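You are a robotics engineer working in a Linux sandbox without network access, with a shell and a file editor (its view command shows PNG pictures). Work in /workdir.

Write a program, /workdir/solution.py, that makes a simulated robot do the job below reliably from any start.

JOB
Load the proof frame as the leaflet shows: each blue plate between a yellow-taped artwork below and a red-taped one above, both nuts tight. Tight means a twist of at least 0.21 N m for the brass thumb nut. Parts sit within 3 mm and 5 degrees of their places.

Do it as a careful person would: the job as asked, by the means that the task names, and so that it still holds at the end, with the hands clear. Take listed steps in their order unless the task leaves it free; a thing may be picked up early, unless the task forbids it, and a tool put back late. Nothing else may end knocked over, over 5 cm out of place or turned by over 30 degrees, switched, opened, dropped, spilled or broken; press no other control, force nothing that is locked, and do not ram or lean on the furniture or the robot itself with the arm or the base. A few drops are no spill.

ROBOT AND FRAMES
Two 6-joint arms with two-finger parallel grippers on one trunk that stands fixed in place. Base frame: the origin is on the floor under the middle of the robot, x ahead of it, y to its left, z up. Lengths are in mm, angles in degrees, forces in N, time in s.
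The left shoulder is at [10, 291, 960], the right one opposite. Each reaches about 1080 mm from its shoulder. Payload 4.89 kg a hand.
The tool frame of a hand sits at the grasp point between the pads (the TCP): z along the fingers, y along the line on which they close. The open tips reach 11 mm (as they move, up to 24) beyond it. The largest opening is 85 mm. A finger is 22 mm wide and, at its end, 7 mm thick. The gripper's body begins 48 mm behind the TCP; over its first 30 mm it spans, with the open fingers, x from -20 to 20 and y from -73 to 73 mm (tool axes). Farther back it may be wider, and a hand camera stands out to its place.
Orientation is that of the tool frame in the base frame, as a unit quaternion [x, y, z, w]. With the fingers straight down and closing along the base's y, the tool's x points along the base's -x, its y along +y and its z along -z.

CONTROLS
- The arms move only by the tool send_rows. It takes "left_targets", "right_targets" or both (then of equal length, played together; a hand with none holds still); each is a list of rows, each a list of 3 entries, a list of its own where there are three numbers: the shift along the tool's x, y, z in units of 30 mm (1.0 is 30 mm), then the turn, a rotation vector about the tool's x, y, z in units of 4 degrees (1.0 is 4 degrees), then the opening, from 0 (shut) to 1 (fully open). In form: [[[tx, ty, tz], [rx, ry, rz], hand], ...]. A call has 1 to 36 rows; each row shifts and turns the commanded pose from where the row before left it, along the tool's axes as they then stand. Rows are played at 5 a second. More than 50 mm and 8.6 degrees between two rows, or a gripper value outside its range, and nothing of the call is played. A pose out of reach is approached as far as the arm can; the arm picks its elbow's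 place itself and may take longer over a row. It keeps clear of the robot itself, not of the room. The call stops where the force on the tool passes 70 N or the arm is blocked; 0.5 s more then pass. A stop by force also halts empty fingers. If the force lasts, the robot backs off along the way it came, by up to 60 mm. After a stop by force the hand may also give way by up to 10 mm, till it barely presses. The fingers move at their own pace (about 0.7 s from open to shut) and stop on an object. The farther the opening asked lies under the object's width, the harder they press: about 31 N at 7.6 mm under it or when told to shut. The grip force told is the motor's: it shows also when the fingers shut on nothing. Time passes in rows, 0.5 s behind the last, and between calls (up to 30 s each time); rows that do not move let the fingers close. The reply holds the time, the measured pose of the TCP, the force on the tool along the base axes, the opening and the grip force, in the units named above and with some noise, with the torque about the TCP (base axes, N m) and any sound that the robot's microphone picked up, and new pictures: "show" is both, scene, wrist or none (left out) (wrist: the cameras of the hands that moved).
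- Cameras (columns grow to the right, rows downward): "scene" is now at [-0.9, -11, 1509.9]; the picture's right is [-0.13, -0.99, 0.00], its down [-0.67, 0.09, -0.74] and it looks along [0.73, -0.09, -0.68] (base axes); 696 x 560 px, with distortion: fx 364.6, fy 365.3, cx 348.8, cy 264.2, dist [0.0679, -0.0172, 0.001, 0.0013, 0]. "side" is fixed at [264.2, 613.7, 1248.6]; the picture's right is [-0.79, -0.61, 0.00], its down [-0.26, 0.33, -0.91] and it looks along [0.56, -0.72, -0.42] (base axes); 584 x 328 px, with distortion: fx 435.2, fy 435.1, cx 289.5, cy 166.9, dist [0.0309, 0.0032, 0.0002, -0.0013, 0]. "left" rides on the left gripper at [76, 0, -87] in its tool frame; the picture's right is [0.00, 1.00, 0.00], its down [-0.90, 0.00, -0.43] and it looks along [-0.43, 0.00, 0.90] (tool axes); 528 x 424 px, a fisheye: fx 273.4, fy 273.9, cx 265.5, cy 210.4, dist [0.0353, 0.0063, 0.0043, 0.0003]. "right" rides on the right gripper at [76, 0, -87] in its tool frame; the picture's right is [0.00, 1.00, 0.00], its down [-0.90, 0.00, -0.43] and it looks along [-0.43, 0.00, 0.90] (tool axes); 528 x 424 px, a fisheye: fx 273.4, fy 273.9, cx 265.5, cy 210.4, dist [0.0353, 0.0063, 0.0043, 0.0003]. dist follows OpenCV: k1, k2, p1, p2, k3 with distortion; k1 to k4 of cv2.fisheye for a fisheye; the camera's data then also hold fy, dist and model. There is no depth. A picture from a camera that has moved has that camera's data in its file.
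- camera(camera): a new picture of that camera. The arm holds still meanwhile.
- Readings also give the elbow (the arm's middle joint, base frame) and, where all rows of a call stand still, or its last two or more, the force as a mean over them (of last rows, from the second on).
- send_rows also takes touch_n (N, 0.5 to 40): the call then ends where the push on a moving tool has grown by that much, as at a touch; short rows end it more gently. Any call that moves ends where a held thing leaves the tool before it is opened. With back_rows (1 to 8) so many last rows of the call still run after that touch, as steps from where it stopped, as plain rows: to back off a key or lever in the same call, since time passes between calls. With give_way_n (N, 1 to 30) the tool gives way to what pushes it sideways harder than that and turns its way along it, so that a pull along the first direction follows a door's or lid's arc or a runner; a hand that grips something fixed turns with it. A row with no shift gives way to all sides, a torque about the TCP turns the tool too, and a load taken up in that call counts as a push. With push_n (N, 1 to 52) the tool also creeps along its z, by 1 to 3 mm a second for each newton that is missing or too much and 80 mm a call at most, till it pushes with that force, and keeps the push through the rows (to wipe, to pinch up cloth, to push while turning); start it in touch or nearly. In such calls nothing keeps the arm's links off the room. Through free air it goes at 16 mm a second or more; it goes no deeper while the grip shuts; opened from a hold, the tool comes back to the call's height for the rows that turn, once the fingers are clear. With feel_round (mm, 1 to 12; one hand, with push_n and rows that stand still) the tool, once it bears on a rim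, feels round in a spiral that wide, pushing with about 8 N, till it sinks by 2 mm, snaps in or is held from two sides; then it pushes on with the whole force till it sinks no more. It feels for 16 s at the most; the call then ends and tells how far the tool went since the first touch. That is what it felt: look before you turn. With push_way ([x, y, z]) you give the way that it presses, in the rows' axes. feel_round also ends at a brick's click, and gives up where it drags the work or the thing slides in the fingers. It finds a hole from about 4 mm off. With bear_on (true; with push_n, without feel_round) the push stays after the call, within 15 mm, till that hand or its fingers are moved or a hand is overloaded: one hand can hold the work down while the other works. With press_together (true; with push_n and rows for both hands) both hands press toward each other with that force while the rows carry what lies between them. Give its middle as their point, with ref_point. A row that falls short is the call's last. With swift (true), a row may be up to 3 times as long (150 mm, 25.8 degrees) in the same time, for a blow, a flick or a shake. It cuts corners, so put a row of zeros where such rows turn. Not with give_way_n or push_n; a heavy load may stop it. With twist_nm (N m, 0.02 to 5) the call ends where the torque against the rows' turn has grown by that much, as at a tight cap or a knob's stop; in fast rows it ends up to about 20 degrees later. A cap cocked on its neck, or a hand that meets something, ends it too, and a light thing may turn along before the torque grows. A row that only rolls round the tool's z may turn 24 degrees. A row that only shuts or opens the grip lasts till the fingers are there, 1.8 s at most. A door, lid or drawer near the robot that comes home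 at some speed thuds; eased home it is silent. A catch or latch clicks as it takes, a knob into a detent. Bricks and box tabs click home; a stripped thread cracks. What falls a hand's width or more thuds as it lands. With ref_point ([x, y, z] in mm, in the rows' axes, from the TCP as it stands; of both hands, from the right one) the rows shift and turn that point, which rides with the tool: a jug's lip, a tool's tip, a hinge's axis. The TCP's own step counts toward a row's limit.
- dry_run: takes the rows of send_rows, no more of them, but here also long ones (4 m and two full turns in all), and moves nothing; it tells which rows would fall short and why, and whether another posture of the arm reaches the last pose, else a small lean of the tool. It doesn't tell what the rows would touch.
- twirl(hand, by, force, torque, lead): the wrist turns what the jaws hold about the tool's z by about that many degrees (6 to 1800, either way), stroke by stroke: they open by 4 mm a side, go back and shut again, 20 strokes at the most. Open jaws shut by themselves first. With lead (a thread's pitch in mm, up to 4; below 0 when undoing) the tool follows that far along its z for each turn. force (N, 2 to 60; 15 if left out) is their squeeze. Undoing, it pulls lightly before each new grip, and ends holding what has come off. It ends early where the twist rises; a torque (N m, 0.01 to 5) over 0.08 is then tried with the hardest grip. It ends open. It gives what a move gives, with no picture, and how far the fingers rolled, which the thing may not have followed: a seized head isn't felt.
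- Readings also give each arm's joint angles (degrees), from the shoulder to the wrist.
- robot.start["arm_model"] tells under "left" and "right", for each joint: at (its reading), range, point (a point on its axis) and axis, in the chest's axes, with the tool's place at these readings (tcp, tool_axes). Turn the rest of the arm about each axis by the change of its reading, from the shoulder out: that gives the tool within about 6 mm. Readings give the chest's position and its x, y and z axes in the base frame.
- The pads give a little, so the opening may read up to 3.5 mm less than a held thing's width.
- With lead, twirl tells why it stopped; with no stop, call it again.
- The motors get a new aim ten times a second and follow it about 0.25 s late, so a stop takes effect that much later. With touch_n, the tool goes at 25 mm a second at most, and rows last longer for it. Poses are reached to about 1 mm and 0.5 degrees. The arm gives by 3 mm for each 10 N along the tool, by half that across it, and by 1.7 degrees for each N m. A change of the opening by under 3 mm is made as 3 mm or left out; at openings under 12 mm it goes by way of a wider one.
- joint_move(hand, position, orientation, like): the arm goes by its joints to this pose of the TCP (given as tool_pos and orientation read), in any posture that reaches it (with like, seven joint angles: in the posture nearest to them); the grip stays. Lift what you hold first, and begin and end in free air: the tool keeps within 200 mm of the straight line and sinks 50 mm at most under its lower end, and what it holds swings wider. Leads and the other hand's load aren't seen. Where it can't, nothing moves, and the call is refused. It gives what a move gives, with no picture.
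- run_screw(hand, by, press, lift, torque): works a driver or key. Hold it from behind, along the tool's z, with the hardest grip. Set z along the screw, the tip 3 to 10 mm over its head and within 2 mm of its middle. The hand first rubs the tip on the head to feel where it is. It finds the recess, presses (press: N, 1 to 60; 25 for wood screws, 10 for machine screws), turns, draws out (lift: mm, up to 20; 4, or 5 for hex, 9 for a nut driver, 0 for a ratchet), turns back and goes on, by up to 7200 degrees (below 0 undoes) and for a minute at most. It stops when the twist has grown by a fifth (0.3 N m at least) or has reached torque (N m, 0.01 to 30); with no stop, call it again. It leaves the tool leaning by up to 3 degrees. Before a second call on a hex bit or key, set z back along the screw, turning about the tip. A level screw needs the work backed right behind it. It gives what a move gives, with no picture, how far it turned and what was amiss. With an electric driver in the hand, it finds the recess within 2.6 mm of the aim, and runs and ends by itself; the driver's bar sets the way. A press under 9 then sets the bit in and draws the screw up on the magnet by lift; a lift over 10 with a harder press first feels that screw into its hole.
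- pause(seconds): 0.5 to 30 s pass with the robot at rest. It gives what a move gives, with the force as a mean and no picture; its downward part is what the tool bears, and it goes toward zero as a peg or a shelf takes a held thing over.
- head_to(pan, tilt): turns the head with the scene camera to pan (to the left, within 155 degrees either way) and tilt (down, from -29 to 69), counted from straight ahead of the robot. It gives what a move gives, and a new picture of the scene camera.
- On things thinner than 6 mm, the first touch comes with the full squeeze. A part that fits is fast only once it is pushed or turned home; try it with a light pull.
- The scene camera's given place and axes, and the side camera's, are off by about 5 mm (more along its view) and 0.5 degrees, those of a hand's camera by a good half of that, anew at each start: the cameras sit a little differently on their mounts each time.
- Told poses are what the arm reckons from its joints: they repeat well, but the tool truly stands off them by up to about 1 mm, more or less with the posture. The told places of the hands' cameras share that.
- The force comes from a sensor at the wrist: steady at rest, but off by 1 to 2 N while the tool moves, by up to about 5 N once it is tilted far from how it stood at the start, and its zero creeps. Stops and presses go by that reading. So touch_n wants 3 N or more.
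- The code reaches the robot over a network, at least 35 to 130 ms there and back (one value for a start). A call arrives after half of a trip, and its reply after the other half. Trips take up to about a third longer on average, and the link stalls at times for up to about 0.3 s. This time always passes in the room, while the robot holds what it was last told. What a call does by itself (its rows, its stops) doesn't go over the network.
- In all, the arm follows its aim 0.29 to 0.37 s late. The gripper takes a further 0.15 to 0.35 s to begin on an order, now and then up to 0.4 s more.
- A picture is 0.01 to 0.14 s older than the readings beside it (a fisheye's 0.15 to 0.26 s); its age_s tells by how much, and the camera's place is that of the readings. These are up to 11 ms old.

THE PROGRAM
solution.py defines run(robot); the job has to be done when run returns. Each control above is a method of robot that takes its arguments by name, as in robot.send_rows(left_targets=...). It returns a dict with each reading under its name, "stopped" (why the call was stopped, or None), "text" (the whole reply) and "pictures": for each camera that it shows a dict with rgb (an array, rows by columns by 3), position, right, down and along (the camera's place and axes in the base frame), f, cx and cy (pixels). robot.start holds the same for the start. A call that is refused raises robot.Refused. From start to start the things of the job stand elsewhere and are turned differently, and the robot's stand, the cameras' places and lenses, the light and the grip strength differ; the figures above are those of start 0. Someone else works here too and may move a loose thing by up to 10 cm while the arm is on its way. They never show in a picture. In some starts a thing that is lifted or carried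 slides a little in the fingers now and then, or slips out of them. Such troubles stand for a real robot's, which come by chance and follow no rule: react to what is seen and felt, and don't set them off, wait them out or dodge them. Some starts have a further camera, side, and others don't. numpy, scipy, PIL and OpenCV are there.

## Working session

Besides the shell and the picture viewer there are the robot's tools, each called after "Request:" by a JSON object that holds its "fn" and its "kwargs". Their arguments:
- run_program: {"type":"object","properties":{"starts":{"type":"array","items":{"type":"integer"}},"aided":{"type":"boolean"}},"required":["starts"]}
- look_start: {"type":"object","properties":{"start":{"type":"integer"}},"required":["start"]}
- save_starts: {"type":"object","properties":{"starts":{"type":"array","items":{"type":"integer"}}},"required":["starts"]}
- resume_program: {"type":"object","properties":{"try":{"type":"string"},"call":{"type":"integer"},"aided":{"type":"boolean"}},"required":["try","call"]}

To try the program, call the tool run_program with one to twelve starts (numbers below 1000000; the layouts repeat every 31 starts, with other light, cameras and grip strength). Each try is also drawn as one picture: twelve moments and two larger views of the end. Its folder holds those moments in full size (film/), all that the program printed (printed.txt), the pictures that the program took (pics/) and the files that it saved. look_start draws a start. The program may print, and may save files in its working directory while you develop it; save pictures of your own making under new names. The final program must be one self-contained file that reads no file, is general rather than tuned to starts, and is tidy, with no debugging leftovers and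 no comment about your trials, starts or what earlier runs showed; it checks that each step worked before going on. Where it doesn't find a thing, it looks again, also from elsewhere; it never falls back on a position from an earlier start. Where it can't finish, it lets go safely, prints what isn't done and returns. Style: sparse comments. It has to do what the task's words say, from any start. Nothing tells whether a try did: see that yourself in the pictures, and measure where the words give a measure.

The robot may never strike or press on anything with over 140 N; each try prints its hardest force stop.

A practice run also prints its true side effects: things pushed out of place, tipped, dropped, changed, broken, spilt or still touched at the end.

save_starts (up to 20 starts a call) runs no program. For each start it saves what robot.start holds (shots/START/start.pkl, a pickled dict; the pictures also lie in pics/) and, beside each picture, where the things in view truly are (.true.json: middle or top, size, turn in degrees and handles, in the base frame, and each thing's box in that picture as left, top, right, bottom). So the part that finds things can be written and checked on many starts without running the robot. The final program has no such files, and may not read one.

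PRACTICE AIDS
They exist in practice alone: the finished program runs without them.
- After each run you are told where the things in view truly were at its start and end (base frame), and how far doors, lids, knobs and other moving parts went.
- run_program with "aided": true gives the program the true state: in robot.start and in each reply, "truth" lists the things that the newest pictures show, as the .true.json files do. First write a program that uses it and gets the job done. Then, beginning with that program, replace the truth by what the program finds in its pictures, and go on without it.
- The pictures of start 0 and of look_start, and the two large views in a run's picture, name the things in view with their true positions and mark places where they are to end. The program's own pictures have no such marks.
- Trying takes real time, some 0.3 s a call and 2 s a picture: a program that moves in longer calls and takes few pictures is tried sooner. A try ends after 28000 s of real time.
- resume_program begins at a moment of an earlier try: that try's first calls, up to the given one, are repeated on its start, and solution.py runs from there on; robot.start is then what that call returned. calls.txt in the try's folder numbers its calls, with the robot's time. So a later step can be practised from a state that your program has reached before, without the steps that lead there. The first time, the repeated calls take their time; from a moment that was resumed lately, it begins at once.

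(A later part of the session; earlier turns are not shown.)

```bash
cd /workdir && cat src/d_arm.py src/e_plan.py
```

```text
# ---------------------------------------------------------------- arms

class Trouble(Exception):
    """A step went wrong and may be tried again."""


def leaning(lean):
    """The turn that tips the wrist toward the horizontal vector lean by its length in degrees."""
    return turn([-lean[1], lean[0], 0])


def hand_pose(p, yaw=0., lean=(0, 0)):
    """At yaw 0 the jaws close along y and the camera is on the robot's side."""
    return pose(p, leaning(lean) @ turn([0, 0, yaw]) @ DOWN)


def yaw_and_lean(T):
    back = -T[:3, 2]
    lean = back[:2] / (norm(back[:2]) + 1e-12) * np.degrees(np.arccos(np.clip(back[2], -1, 1)))
    return yaw_of(leaning(lean).T @ T[:3, :3] @ DOWN), lean


def wrist_of(T):
    return T[..., :3, 3] - 242 * T[..., :3, 2]


def spare_reach(hand, T, lift=0.):
    """How much farther the elbow could stretch at these tool poses."""
    d = wrist_of(T) + lift * UP - SHOULDER[hand]
    heading = np.arctan2(d[..., 1], d[..., 0]) + SIDE[hand] * np.arcsin(134 / np.maximum(norm(d[..., :2]), 135))
    ahead = np.stack([np.cos(heading), np.sin(heading), 0 * heading], -1)
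    link = np.cross(np.cross(UP, ahead), T[..., :3, 2])
    link *= (np.sign((link * ahead).sum(-1)) / norm(link))[..., None]
    d = d - 100 * link
    return 812 - np.hypot((d * ahead).sum(-1), d[..., 2])


def grip_width(kind, hold):
    """The width between the jaws, which may also take a round part by its ends."""
    return SIZE[kind][2 if abs(hold[2, 1]) > .7 else 1]


class Arm:
    """One arm: its readings, its moves and what it holds."""

    def __init__(self, robot, hand):
        self.robot, self.hand = robot, hand
        self.update(robot.start)
        self.aim = self.T
        self.asked = min(self.opening, 85.)
        self.mount = inverse(self.T) @ camera_pose(robot.start['pictures'][hand])
        self.level = BENCH
        self.held = None
        self.hold = None

    def update(self, reply):
        def reading(name):
            return reply.get(f'{self.hand}_{name}')

        self.T = pose(reading('tool_pos'), Rotation.from_quat(reading('orientation')).as_matrix())
        self.opening, self.moment = reading('opening'), np.array(reading('moment'), float)
        joints = reading('joint angles')
        self.roll = SIDE[self.hand] * (joints[6] - joints[0])
        self.stopped = reply.get('stopped')

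    def command(self, name, **arguments):
        reply = getattr(self.robot, name)(**arguments)
        self.update(reply)
        self.aim = self.T
        return reply

    def play(self, poses, openings=None, **options):
        """Sends the poses as rows. True if they ran to their end."""
        steps = list(zip(poses, [self.asked] * len(poses) if openings is None else openings))
        for first in range(0, len(steps), 36):
            rows, aim = [], self.aim
            for T, self.asked in steps[first:first + 36]:
                step = inverse(aim) @ T
                rows.append([list(step[:3, 3] / 30), list(turn_vector(step[:3, :3]) / 4), self.asked / 85])
                aim = T
            self.command('send_rows', **{self.hand + '_targets': rows}, **options)
            if self.stopped:
                return False
            if 'push_n' not in options:
                error = inverse(aim) @ self.T
                share = 1. if norm(error[:3, 3]) > 3 else .25
                self.aim = nudge(aim, share * np.r_[error[:3, 3], turn_vector(error[:3, :3])])
        return True

    def path(self, goals, step=40., angle=8.):
        """Poses through the goals that keep a held thing level and never roll the wrist through its back side."""
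        upright = np.eye(4)
        if self.held and self.held.kind not in ROUND:
            upright = pose(R=self.hold[:3, :3].T @ turn([0, 0, yaw_and_lean(self.hold)[0]]) @ DOWN)
        start = self.aim[:3, 3]
        yaw0, lean0 = yaw_and_lean(self.aim @ upright)
        yaw0 = self.roll + wrap(yaw0 - self.roll)
        poses = []
        for goal in goals:
            yaw1, lean1 = yaw_and_lean(goal @ upright)
            if abs(wrap(yaw1 - yaw0)) < 20:
                yaw1 = yaw0 + wrap(yaw1 - yaw0)
            shift = goal[:3, 3] - start
            n = int(max(norm(shift) / step, (abs(yaw1 - yaw0) + norm(lean1 - lean0)) / angle)) + 1
            poses += [hand_pose(start + s * shift, yaw0 + s * (yaw1 - yaw0), lean0 + s * (lean1 - lean0)) @ upright.T
                      for s in np.arange(1, n + 1) / n]
            start, yaw0, lean0 = goal[:3, 3], yaw1, lean1
        return poses

    def move(self, *goals, step=40., rest=0, **options):
        """A move through free air."""
        if not self.play(self.path(goals, step) + [goals[-1]] * rest, **options):
            raise Trouble(f'the {self.hand} arm {self.stopped}')

    def feel(self, goal, force=4., step=3.):
        """A slow move that ends at a touch. True if it touched."""
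        return not self.play(self.path([goal], step, 2.), touch_n=force)

    def grip(self, opening, rows=3):
        self.play([self.aim] * rows, [float(np.clip(opening, 0, 85))] * rows)

    def press(self, force, rows=6, **options):
        """Pushes straight down."""
        self.play([self.aim] * rows, push_n=force, push_way=list(-self.aim[2, :3]), **options)

    def look(self):
        picture = self.robot.camera(camera=self.hand)['pictures'][self.hand]
        return View(picture, self.T, self.mount, self.opening)

    def grips(self, width):
        return abs(self.opening - width) < 4.5

    def keeps_hold(self):
        return bool(self.held) and self.grips(grip_width(self.held.kind, self.hold))

    def carried(self):
        """The pose of the held thing."""
        return self.T @ inverse(self.hold)

    def points(self):
        """Points all over the hand and its load, in the tool frame."""
        if not self.held:
            return gripper_points(56)
        load = block_points(Thing(self.held.kind, inverse(self.hold)).blocks())
        return np.vstack([gripper_points(round(self.opening)), load])

    def lowest(self, T):
        return (self.points() @ T[2, :3]).min() + T[2, 3]


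# ---------------------------------------------------------------- choosing grasps

# For flat parts: the heights of the fingertips above the part's underside.
TIP_HEIGHTS = {'yellow': (-6, -3), 'blue': (-6, -3), 'red': (-6, -3), 'lid': (-4, -1)}
# For round parts: where along their axis they may be pinched, and where on the pads (sideways, and in from the tip).
PINCHES = {'pin': (25, 17, 8), 'meter': (17, 10.5, 6), 'nut': (10, 7.5)}
PAD_SPOTS = [(0, 6), (0, 4), (0, 2.5)] + [(side * x, depth) for x, depth in ((4, 3.5), (8, 2.7), (9.3, 4)) for side in (-1, 1)]
LEANS = np.unique(np.outer((-1, 1), (0, 2, 4, 6, 9, 12, 16, 20, 25, 30, 35, 40, 45, 50, 55)))
MOST_LEAN = 62.
CLEAR_LIFT = 35.
CAMERA = np.array(list(itertools.product((35, 100), (-22, 22), (-120, -72))), float)
Grasp = collections.namedtuple('Grasp', 'cost hand tool hold opening goal')


def block_points(blocks):
    """Points all over the blocks' faces."""
    points = []
    for corners in blocks:
        cube = corners.reshape(2, 2, 2, 3)
        counts = [int(norm(np.diff(cube, axis=axis)).max() / 8) + 2 for axis in range(3)]
        grid = np.einsum('ia,jb,kc,abcd->ijkd', *(np.linspace([1, 0], [0, 1], n) for n in counts), cube)
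        skin = np.ones(counts, bool)
        skin[1:-1, 1:-1, 1:-1] = False
        points.append(grid[skin])
    return np.vstack(points)


@functools.cache
def gripper_points(opening):
    return block_points(gripper_blocks(opening) + [CAMERA])


@functools.cache
def extremes(opening):
    """The corners of the hand, as homogeneous points."""
    return np.array([(*p, 1) for block in gripper_blocks(opening) + [CAMERA] for p in block])


def top_points(thing):
    """Points on the upper faces of a thing, the highest last."""
    points = []
    for x0, x1, y0, y1, _, z in SOLID[thing.kind]:
        slices = np.arange(0, z + .1, .7) if thing.kind in ROUND and tilt_of(thing.T) > 1 else z
        P = np.stack(np.meshgrid(np.arange(x0, x1 + .1, .7), np.arange(y0, y1 + .1, .7), slices), -1).reshape(-1, 3)
        P = apply(thing.T, P[norm(P[:, :2]) <= x1] if thing.kind in ROUND else P)
        points.append(P[np.argsort(P[:, 2])])
    return points


def underside(thing):
    return thing.blocks()[0][:, 2].min()


class Relief:
    """The heights of things on a millimetre grid, widened by a tight and by a roomy margin."""

    def __init__(self, things, level, front=0):
        self.level = level
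        top = np.zeros((1400, 1800), np.float32)
        top[int(max(front, 0)):] = level - 1.6
        for P in itertools.chain(*map(top_points, things)):
            cells = self.cells(P)
            top[cells] = np.maximum(top[cells], P[:, 2])
        self.tight, self.roomy = (cv2.dilate(top, cv2.getStructuringElement(cv2.MORPH_ELLIPSE, (n, n))) for n in (5, 15))

    @staticmethod
    def cells(P):
        return tuple(np.clip(P[:, :2] + [.5, 1000.5], 0, [1399, 1799]).astype(int).T)

    def crowding(self, tool, opening, width):
        """The cost of having the hand here, with the jaws anywhere from width to opening."""
        P = apply(tool, np.vstack([gripper_points(round(opening)), gripper_points(round(width))]))
        cells = self.cells(P)
        if (P[:, 2] - self.tight[cells]).min() < 1 or apply(tool, CAMERA)[:, 2].min() < self.level + 8:
            return np.inf
        return 15. * ((P[:, 2] - self.roomy[cells]).min() < 1)

    def guesses(self, kind, centre, extent, step=2.):
        """Middles and axes of a round part for all the ways in which it might rest around centre."""
        _, width, height = SIZE[kind]
        ranges = (np.arange(c - e, c + e + .1, step) for c, e in zip(centre, np.broadcast_to(extent, 2)))
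        places = np.stack(np.meshgrid(*ranges, 0), -1).reshape(-1, 3)

        def floor(offset):
            return np.maximum(self.tight[self.cells(places + offset)], self.level)

        def guess(z, axis):
            return np.stack([np.c_[places[:, :2], z], np.broadcast_to(axis, places.shape)], 1)

        guesses = [guess(floor(0) + height / 2, axis) for axis in [UP] + [-UP] * (kind != 'pin')]
        for yaw in range(0, 180, 10):
            axis = turn([0, 0, yaw])[0]
            low, high = (floor(s * height * axis) for s in (-.45, .45))
            pitch = np.arcsin(np.clip((high - low) / height, -1, 1))
            leaning = np.outer(np.cos(pitch), axis) + np.outer(np.sin(pitch), UP)
            guesses += [guess(floor(0) + width / 2, axis), guess((low + high + width) / 2, leaning)[np.abs(pitch) > .1]]
        return np.vstack(guesses)

    def lift_to_clear(self, P):
        return (np.maximum(self.roomy[self.cells(P)], self.level + RAIL_TOP) - P[:, 2]).max()

    def bears(self, thing):
        """Whether the thing's place is free."""
        return all(self.roomy[self.cells(P)].max() < underside(thing) + 2 for P in top_points(thing))


def strain(hand, tools, wall, margin=3):
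    """The cost of these tool poses for the arm, infinite where it can't take them."""
    spare = np.minimum(spare_reach(hand, tools), spare_reach(hand, tools, CLEAR_LIFT))
    roll = np.abs(np.degrees(np.arctan2(-tools[..., 1, 0], -tools[..., 0, 0])))
    lean = np.degrees(np.arccos(np.clip(-tools[..., 2, 2], -1, 1)))
    possible = ((spare > margin) & (wrist_of(tools)[..., 1] > wall) & (roll < 135)
                & (lean < MOST_LEAN) & (tools[..., 0, 2] > -.62))
    return np.where(possible, .04 * roll + .15 * np.maximum(20 - spare, 0) + 1.5 * np.maximum(lean - 50, 0), np.inf)


def combinations(*ranges):
    return (a.ravel().astype(float) for a in np.meshgrid(*ranges))


def poses(positions, rotations):
    T = np.tile(np.eye(4), (len(positions), 1, 1))
    T[:, :3, :3], T[:, :3, 3] = rotations, positions
    return T


def lean_cost(lean, R):
    """Leaning costs more with the camera on the low side."""
    return np.abs(lean) * np.where(R[:, 2, 0] < -.01, 1.3, 1)


def grasps(thing, level, front):
    """Ways to take a thing: tool poses, the same in the thing's frame once gripped, openings and costs."""
    return round_grasps(thing, level) if thing.kind in ROUND else flat_grasps(thing, level, front)


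def round_grasps(thing, level):
    kind, T = thing.kind, thing.T
    _, width, height = SIZE[kind]
    axis = T[:3, 2]
    heading = np.degrees(np.arctan2(axis[1], axis[0])) * (tilt_of(T) > 1)
    yaw, lean, spot, pinch, play = combinations(range(0, 360, 15), LEANS, range(len(PAD_SPOTS)), PINCHES[kind], (17, 9))
    x, depth = np.array(PAD_SPOTS)[spot.astype(int)].T
    R = Rotation.from_euler('ZY', np.stack([heading + yaw, lean], 1), degrees=True).as_matrix() @ DOWN
    closing = R[:, :, 1]
    by_ends = (np.abs(closing @ axis) > .99) & (pinch == height / 2) & (abs(axis[2]) < .1)
    span = np.where(by_ends, height, width)
    middle = T[:3, 3] + np.outer(pinch, axis)
    tools = poses(middle - R[:, :, 0] * x[:, None] - R[:, :, 2] * (tip_length(span) - depth)[:, None], R)

    # Closing jaws square the part up.
    z = np.where(by_ends[:, None], axis, axis - closing * (closing @ axis)[:, None]) + 1e-9 * UP
    z /= norm(z)[:, None]
    y = np.where(by_ends[:, None], T[:3, 1], closing)
    gripped = poses(middle - z * pinch[:, None], np.stack([np.cross(y, z), y, z], 2))

    corner = middle[:, 2] + depth * R[:, 2, 2] - 11 * np.abs(R[:, 2, 0]) - x * R[:, 2, 0]
    keep = (by_ends | (np.abs(closing @ axis) < .2) & (np.abs(x) < 9)) & (corner > level - .5)
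    cost = (lean_cost(lean, R) + 2 * (6 - depth) + 1.2 * np.abs(x) + 6 * (play < 10) + 30 * by_ends
            + 2 * (pinch != PINCHES[kind][0]))
    return tools[keep], np.linalg.inv(gripped[keep]) @ tools[keep], (span + play)[keep], cost[keep]


def flat_grasps(thing, level, front):
    kind, T = thing.kind, thing.T
    _, width, height = SIZE[kind]
    pinch, places = height / 2, (-58, -45, -30, -15, -7, 0, 7, 15, 30, 45, 58)
    if kind == 'lid':
        ranges = (0,), (-9, -6, -3, 0, 3, 6, 9), (-8, 0, 8)
    elif T[2, 3] < level + 2:
        ranges = (0,), (0,), places
    else:
        ranges = (-25, -12, 0, 12, 25), (-8, -4, 0, 4, 8), places
    flip, skew, forward, along, side, depth, play = combinations((0, 180), *ranges, LEANS[2:-2], TIP_HEIGHTS[kind], (14, 7))
    R = (Rotation.from_euler('ZXY', np.stack([yaw_of(T) + flip + skew, forward, side], 1), degrees=True).as_matrix()
         @ DOWN)

    tip = tip_length(width)
    fingers = np.array([-.5, .5]) * width
    corners = R[:, 2, 1:2] * fingers + (R[:, 2, 2] * tip - 11 * np.abs(R[:, 2, 0]))[:, None]
    middle = apply(T, np.stack([along, 0 * along, 0 * along + pinch], 1))
    edges = (middle[:, 2] - pinch)[:, None] + T[2, 1] * np.cos(np.radians(flip))[:, None] * fingers
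    overhangs = middle[:, 0] + 40 * np.abs(R[:, 0, 1]) + 15 < front
    z = np.maximum((edges + depth[:, None] - corners).min(1), np.where(overhangs, 0, level) - corners.min(1))
    overlap = (edges + height - corners - z[:, None]).min(1)

    # The strip of the pads that meets the thing is centred on the pinch.
    across = np.linspace(-11, 11, 23)
    deep = ((middle[:, 2] - z)[:, None] - R[:, 2, :1] * across) / R[:, 2, 2:]
    meets = deep <= np.maximum(tip, deep.min(1, keepdims=True))
    x, d = ((meets * a).sum(1) / meets.sum(1) for a in (across, deep))
    tools = poses(middle - R[:, :, 0] * x[:, None] - R[:, :, 2] * d[:, None], R)
    tools[:, 2, 3] = z

    # Closing jaws square up a skewed sheet, and roll the thick lid parallel to themselves.
    settle = (Rotation.from_rotvec(-skew[:, None] * UP, degrees=True)
              * Rotation.from_rotvec((kind == 'lid') * (-forward * np.cos(np.radians(flip)))[:, None] * T[:3, 0], degrees=True))
    settled = poses(middle + settle.apply(tools[:, :3, 3] - middle), settle.as_matrix() @ R)

    slant = np.radians(np.abs(skew))
    openings = width / np.cos(slant) + np.where(np.abs(side) < 15, 22, 9) * np.tan(slant) + play
    cost = (lean_cost(side, R) + 4 * np.abs(forward) + .4 * np.abs(along) + 1.5 * np.abs(skew)
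            + 4 * (depth > depth.min()) + 6 * (play < 10) + 30 * np.maximum(2.5 - overlap, 0))
    # A skewed sheet must meet the pads' whole width, or it wedges under their tips.
    square = (skew == 0) | (overlap - 22 * np.abs(R[:, 2, 0]) > 1.8)
    keep = (overlap > 1.8) & square & (openings <= 85)
    return tools[keep], inverse(T) @ settled[keep], openings[keep], cost[keep]


def levelled(holds):
    """The holds as if the thing lay parallel to the closing line of the jaws."""
    holds = np.array(holds)
    roll = np.arctan(holds[..., 2, 1] / holds[..., 1, 1])
    holds[..., :3, :] = Rotation.from_rotvec(np.multiply.outer(-roll, [1, 0, 0])).as_matrix() @ holds[..., :3, :]
    holds[..., 2, 3] += 28 * np.abs(np.sin(roll))
    return holds


# ---------------------------------------------------------------- sliding sheets over the bench

# Where a sheet may be pushed: poses on its edges, with x pointing inward.
PUSH_POINTS = [flat(0, 0, 0, half) @ point for half in (0, 180)
               for point in [flat(x, 28, 0, -90) for x in (-58, -30, 0, 30, 58)] + [flat(70, y, 0, 180) for y in (-18, 0, 18)]]
Push = collections.namedtuple('Push', 'hand tools goal')


def give(T, point, obstacles, step=5., radius=50.):
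    """The least motion by which a sheet yields to a step of the finger without entering an obstacle, or None."""
    P = apply(inverse(T), obstacles)[:, :2]
    gaps = np.abs(P) - (70, 28)
    gap = gaps.max(1)
    near = (gap > -3) & (gap < 8)
    normals = np.vstack([(-np.sign(P) * (gaps == gap[:, None]))[near], point[:2, 0]])
    P = np.vstack([P[near], point[:2, 3]])
    arms = (P[:, 0] * normals[:, 1] - P[:, 1] * normals[:, 0]) / radius
    E = np.vstack([normals.T, arms, np.r_[np.minimum(-gap[near], 0), step] / step])
    rest = E @ nnls(E, np.array([0, 0, 0, 1.]))[0] - (0, 0, 0, 1)
    if rest[3] > -.25:
        return None
    x, y, spin = -rest[:3] / rest[3] * step
    return T @ flat(x, y, 0, np.degrees(spin / radius))


def slides(T, obstacles):
    """The ways in which one push can slide a sheet: the point pushed and the sheet's poses."""
    obstacles = obstacles[norm(obstacles - T[:3, 3]) < 160]
    for point in PUSH_POINTS:
        way = [T]
        while len(way) < 15 and abs(wrap(yaw_of(way[-1]) - yaw_of(T))) < 40:
            way.append(give(way[-1], point, obstacles))
            if way[-1] is None:
                break
            if len(way) % 3 == 0:
                yield point, list(way)


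def pushing_tools(point, way):
    """Ways of the shut fingers for a push, leaning so that their sharp edge leads."""
    for lean, swing, flip in itertools.product((22, 30, 38), (0, -20, 20, -40, 40), (0, 180)):
        tool = hand_pose((0, 0, 0), swing + flip, lean * turn([0, 0, swing])[:2, 0])
        edge = apply(tool, (11 * np.sign(-tool[2, 0]), 0, tip_length(0)))
        tool = shifted(tool, -edge - (1 + 7 * abs(np.sin(np.radians(swing))), 0, 0))
        yield np.array([way[0] @ point @ shifted(tool, (-7, 0, 0))] + [T @ point @ tool for T in way])
```

```bash
cd /workdir && cat src/f_bench.py
```

```text
# ---------------------------------------------------------------- getting round the bench

PARKED = {'left': hand_pose((450, 500, 1000)), 'right': hand_pose((340, -330, 860))}
CRUISE = 85.
COUNT = {'meter': 1, 'nut': 2, 'yellow': 2, 'blue': 2, 'red': 2}


class Bench:
    """What stands on the bench, and how the arms move and look above it."""

    def __init__(self, robot):
        self.robot = robot
        self.arms = {hand: Arm(robot, hand) for hand in HANDS}
        self.arm = self.arms['right']
        self.base = self.holder = None
        self.fixtures, self.loose, self.seated, self.tight = [], [], [], []
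        self.lookouts, self.tried = [], []
        self.stage = self.last_seen = None
        self.wall = self.front = -np.inf

    def placed(self):
        return [Thing(kind, self.base.T @ seat) for kind, seat in self.seated]

    def things(self):
        return [self.base] + self.fixtures + self.loose + self.placed()

    def in_hand(self):
        return [Thing(self.arm.held.kind, self.arm.carried())] if self.arm.held else []

    def hands(self):
        return sorted(HANDS, key=lambda hand: hand != self.arm.hand)

    def nearest_hand(self, p):
        return max(HANDS, key=lambda hand: spare_reach(hand, hand_pose(p)) + 60 * (hand == self.arm.hand))

    def within_reach(self, T):
        T = shifted(T, [0, max(0, self.wall - 3 - wrist_of(T)[1]), 0])
        while spare_reach(self.arm.hand, T) < 1:
            back = (SHOULDER[self.arm.hand] - wrist_of(T)) * [1, 1, 0]
            T = shifted(T, 2 * back / norm(back))
        return T

    def follow(self, *goals, **options):
        """Moves along a route, bent inward where it leaves the arm's reach."""
        step = 30. if self.arm.held else 45.
        self.arm.move(*map(self.within_reach, self.arm.path(goals, step - 4, 7.)), step=step, **options)

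    def relief(self, *without):
        things = [thing for thing in self.things() if thing not in without and thing.kind not in without]
        return Relief(things, self.arm.level, self.front)

    def floor(self, kind):
        """What a fallen round part may rest on. It rolls under loose sheets."""
        things = [self.base] + [thing for thing in self.fixtures + self.placed() if thing.kind not in (kind, 'leaflet')]
        return Relief(things, self.arm.level)

    def at_height(self, T, height):
        """T with the lowest point of the hand and its load at this height above the bench."""
        return raised(T, self.arm.level + height - self.arm.lowest(T))

    def headroom(self, route):
        """How high to travel along a route: a load is carried no higher than it has to be."""
        if not self.arm.held:
            return CRUISE
        relief, points = self.relief(), self.arm.points()
        return min(CRUISE, 14 + max(relief.lift_to_clear(apply(self.at_height(T, 0), points))
                                    for T in self.arm.path(route, 12, 4)))

    def travel(self, goal, opening=None):
        """Up, across above everything on the way, and gently down to the goal."""
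        arm, route = self.arm, [goal]
        if arm.held and abs(yaw_and_lean(goal)[0] - yaw_and_lean(arm.aim)[0]) > 45:
            spot = goal[:3, 3] - (50, 0, 0)
            route = [pose(spot, arm.aim[:3, :3]), pose(spot, goal[:3, :3]), goal]
        height = self.headroom(route)
        start, *route = (max(T, self.at_height(T, height), key=lambda T: T[2, 3]) for T in [arm.aim] + route)
        if start[2, 3] > arm.aim[2, 3] + 2:
            self.follow(start)
        if opening is not None:
            arm.asked = opening
        if route[-1][2, 3] > goal[2, 3] + 2:
            self.follow(*route)
            self.follow(goal, rest=2, touch_n=6)
        else:
            self.follow(*route, rest=2)

    def use(self, hand):
        if hand != self.arm.hand:
            self.travel(PARKED[self.arm.hand], 85)
            self.arm = self.arms[hand]
            self.relevel()
        return self.arm

    def relevel(self):
        """Each arm reckons the bench's height a little differently."""
        rise = self.arm.level - self.base.T[2, 3]
        for thing in [self.base] + self.fixtures + self.loose:
            thing.T = raised(thing.T, rise)

    def look_from(self, p, yaw=0., lean=(0, 0), most_lean=20):
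        """A picture with the hand at p, leaning or staying short if that is too far."""
        back = (SHOULDER[self.arm.hand] - p)[:2]
        for extra in range(0, most_lean + 1, 5):
            T = hand_pose(p, yaw, lean + extra * back / norm(back))
            if spare_reach(self.arm.hand, T) > 3:
                break
        self.travel(T, None if self.arm.held else 85)
        return hide(self.arm.look(), self.in_hand())

    def sight_base(self):
        """The frame's base as the head camera sees it."""
        for pan, tilt in ((-12, 42), (-30, 42), (8, 42), (-12, 30)):
            view = View(self.robot.head_to(pan=pan, tilt=tilt)['pictures']['scene'])
            found = find(view, 'base', BENCH, (820, -100), (250, 500), 3, .55, 3.)
            if found:
                return Thing('base', found[0][0])
        raise Trouble('the frame is not in sight')

    def calibrate(self):
        """Measures the hand camera's mount and the bench's height on the frame's base."""
        arm, side = self.arm, SIDE[self.arm.hand]
        for attempt in range(3):
            shots = [((-25, 10, 190), 0, 0), ((-25, 170, 190), 0, 0), ((0, 95, 115), -90, 0), ((0, 95, 115), 0, -20),
                     ((0, 95, 115), 90, 0)]
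            views = [self.look_from(self.base.T[:3, 3] + (x - 20 * attempt, y * side, z), yaw, (lean, 0))
                     for (x, y, z), yaw, lean in shots]
            for T, _ in find(views[0], 'base', BENCH, self.base.T[:2, 3], 40 + 50 * attempt, 2, .4, 3.)[:1]:
                mount, T, share = calibrate(views, arm.mount, T, OUTLINE['base'])
                if share > .7:
                    arm.mount, arm.level = mount, T[2, 3]
                    self.relevel()
                    self.base.T = T
                    self.lookouts += [(arm.hand, view) for view in views[:2]]
                    return
        raise Trouble(f'the {arm.hand} camera does not make out the frame')

    def check_base(self, views, reaches=(4, 2), least=.5):
        """Keeps the pose of the base up to date."""
        views = [hide(view, self.placed() + self.in_hand()) for view in views]
        T, share = fit(views, self.base.T, OUTLINE['base'], (0, 1, 5), reaches, (1, 1, 1, .3, .3, .3), .12)
        if share > least:
            self.base.T = T
        return share > least

    def find_base(self):
        side, last = SIDE[self.arm.hand], self.base.T
        for offset in ((-25, 0, 200), (-60, 80 * side, 260), (-110, 0, 150)):
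            view = self.look_from(last[:3, 3] + offset)
            if self.check_base([view]):
                return
            for self.base.T, _ in find(view, 'base', self.arm.level, last[:2, 3], 130, 4, .25, 3.):
                if abs(wrap(yaw_of(self.base.T) - yaw_of(last))) > 90:
                    self.base.T = self.base.T @ flat(0, 0, 0, 180)
                if self.check_base([view], (8, 4, 2), .65):
                    return
            self.base.T = last
        raise Trouble('the frame is not where it was')

    def scan(self, view, lost=None):
        """Brings the list of loose parts up to date with a picture from high above. A lost one may lie on the frame."""
        centre = view.T[:2, 3] + (110, 0)
        for kind, count in COUNT.items():
            places = [thing.T for thing in self.placed() if thing.kind == kind]
            if len(places) == count:
                continue
            level = self.arm.level + np.array([0] if kind in ROUND else [8, 25, 42] if kind == lost else [8])
            found = [T for T, _ in find(view, kind, level, centre, (230, 300), 4, .62 if kind in ROUND else .74)
                     if all(apart(T, place) > 25 for place in places) and share_in_view(view, kind, T) > .8
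                     and -8 < underside(Thing(kind, T)) - self.arm.level < (STUD_TOP if kind == lost else DECK + 14)]
            for thing in self.known(kind):
                gone = share_in_view(view, kind, thing.T) == 1 and refit([view], kind, thing.T)[1] < .3
                if gone or any(apart(T, thing.T) < 25 for T in found):
                    self.loose.remove(thing)
            self.loose += [Thing(kind, T) for T in found]

    def known(self, kind):
        return [thing for thing in self.loose if thing.kind == kind]

    def sockets(self):
        return [self.holder.T @ pose((x, 0, 0)) for x in SOCKETS]

    def in_holder(self, thing):
        return thing.kind == 'pin' and any(norm((T - thing.T)[:3, 3]) < 3 for T in self.sockets())

    def check_holder(self, view):
        """Keeps the poses of the holder and of the pins in it up to date."""
        T, share = refit([view], 'holder', self.holder.T)
        if share < .6:
            found = find(hide(view, [self.base]), 'holder', self.arm.level, T[:2, 3], 130, 3, .65)
            if not found:
                raise Trouble('the holder of the pins is not where it was')
            T = found[0][0]
        for pin in [pin for pin in self.loose if self.in_holder(pin)]:
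            pin.T = T @ inverse(self.holder.T) @ pin.T
        self.holder.T = T

    def look_round(self, thing):
        """Measures a round part that may lie in any way. False if it is not there."""
        middle = middle_of(thing)
        above = np.r_[middle[:2], max(middle[2] + 60, self.arm.level + 78)]
        views = [self.look_from(above + offset, most_lean=30) for offset in ((20, -60, 0), (20, 60, 0), (65, 0, 0))]
        standing_pin = thing.kind == 'pin' and tilt_of(thing.T) < 1
        guesses = self.floor(thing.kind).guesses(thing.kind, middle[:2], 5 if standing_pin else 14)
        T, share = locate(views, thing.kind, guesses[guesses[:, 1, 2] == 1] if standing_pin else guesses)
        if share < (.25 if thing.kind != 'pin' else .02 if standing_pin else .07):
            return False
        thing.T = T
        return True

    def find_lid(self, view):
        found = find(hide(view, [self.base]), 'lid', self.arm.level + RAIL_TOP, self.base.T[:2, 3] + (120, 0), (90, 140), 4, .55)
        self.loose += [Thing('lid', T) for T, _ in found[:1]]

    def survey_middle(self):
        """Finds the lid on its stand and the holder of the pins."""
        for offset in ((0, 0, 190), (-60, 50, 230), (30, -40, 170), (-90, 90, 200), (-20, 60, 260)):
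            view = self.look_from(self.base.T[:3, 3] + offset)
            self.scan(view)
            if not self.known('lid'):
                self.find_lid(view)
            if not self.holder:
                for T, _ in find(hide(view, [self.base]), 'holder', self.arm.level, self.base.T[:2, 3], 260, 3, .78)[:1]:
                    self.holder = Thing('holder', T)
            if self.holder and self.known('lid'):
                break
        else:
            raise Trouble('the lid or the pins are not in sight')
        lid = self.known('lid')[0].T
        stand = flat(*lid[:2, 3], self.arm.level, yaw_of(lid) + 180 * (lid[0, 1] < 0))
        self.fixtures += [self.holder, Thing('stand', stand), Thing('leaflet', stand @ LEAFLET_BEHIND_STAND)]
        self.loose += [Thing('pin', T) for T in self.sockets()]
        self.wall = stand[1, 3] - 265

    def survey_side(self):
        """Finds the sheets and their rack on the side of the arm in use."""
        side, racks = SIDE[self.arm.hand], []
        for x, y, z in ((-70, 270, 250), (30, 300, 230), (-30, 220, 200)):
            view = self.look_from(self.base.T[:3, 3] + (x, y * side, z), most_lean=5)
            self.lookouts.append((self.arm.hand, view))
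            self.scan(view)
            sheets = [thing for thing in self.loose if thing.kind in LAYERS and (thing.T - self.base.T)[1, 3] * side > 150]
            if sheets:
                centre = self.base.T[0, 3], np.median([thing.T[1, 3] for thing in sheets])
                opaque = [self.base] + self.known('blue')
                racks.append(find_rack(hide(view, opaque), self.arm.level, centre, 0))
            if len(sheets) >= 3 and len(racks) >= 2:
                break
        T, share = max(racks, key=lambda f: f[1], default=(None, 0))
        if share > .25:
            self.fixtures.append(Thing('rack', T))

    def find_front(self):
        """Measures where the bench's front edge is."""
        edge = line((0, 90, 0), (0, -90, 0), BRIGHT)
        for y in (-140, 0, 140):
            T = flat(self.holder.T[0, 3] - 80, self.holder.T[1, 3] + y, self.arm.level)
            view = self.look_from(T[:3, 3] + (130, 0, 150))
            T, share = fit([view], T, edge, (0,), (30, 12, 4, 2))
            if share > .8:
                self.front = T[0, 3]
                return
        raise Trouble("the bench's edge is not in sight")

    def survey(self):
        for hand in HANDS:
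            self.arm = self.arms[hand]
            self.travel(PARKED[hand], 85)
        self.base = self.sight_base()
        self.wall = self.base.T[1, 3] - 228
        self.calibrate()
        self.survey_middle()
        self.survey_side()
        self.use('left')
        self.calibrate()
        self.survey_side()

    def count_pins(self):
        """Looks which sockets of the holder have a pin."""
        self.use(self.nearest_hand(self.holder.T[:3, 3]))
        view = self.look_from(self.holder.T[:3, 3] + (10, 0, 130))
        self.check_holder(view)
        self.loose = [thing for thing in self.loose if not self.in_holder(thing)]
        self.loose += [Thing('pin', T) for T in self.sockets() if is_filled(view, raised(T, 12))]

    def pick_out(self, kind, pictures):
        """Looks for a tumbled round part in pairs of pictures from the survey and from now."""
        others = [thing for thing in self.things() if thing.kind in ROUND + ('leaflet',)]
        if kind == 'pin':
            others += [Thing('pin', T) for T in self.sockets()]
            sights = [(hide(view, others, 5), changes(before, view, self.arm.level)) for before, view in pictures]
        else:
            views = [hide(view, others + [thing for thing in self.loose if thing.kind in LAYERS]) for _, view in pictures]
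            sights = [(view, tint(view, kind)) for view in views]
        guesses = self.floor(kind).guesses(kind, self.base.T[:2, 3] - (20, 0), (200, 440), 2.5)
        for thing in others:
            guesses = guesses[norm(guesses[:, 0, :2] - thing.T[:2, 3]) > 10]
        guesses = likeliest(sights, kind, guesses)
        for guess in sorted(guesses, key=lambda guess: sum(norm(guess[0] - p) < 12 for p in self.tried))[:3]:
            self.tried.append(guess[0])
            thing = Thing(kind, round_pose(kind, *guess))
            self.use(self.nearest_hand(guess[0] + 70 * UP))
            if self.look_round(thing):
                self.loose.append(thing)
                return

    def sweep(self, kind):
        """Looks for a part that has gone missing, from all the places of the survey."""
        count, pictures = len(self.known(kind)), []
        if kind == 'pin':
            self.count_pins()
        hands = self.hands()
        for hand, before in sorted(self.lookouts, key=lambda lookout: hands.index(lookout[0])):
            if len(self.known(kind)) > count:
                return
            self.use(hand)
            self.travel(before.tool, 85)
            view = self.arm.look()
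            pictures.append((before, view))
            self.find_lid(view) if kind == 'lid' else self.scan(view, kind)
        if kind in ROUND and len(self.known(kind)) <= count:
            self.pick_out(kind, pictures)
        if len(self.known(kind)) <= count:
            raise Trouble(f'a {NAME[kind]} is nowhere in sight')
```

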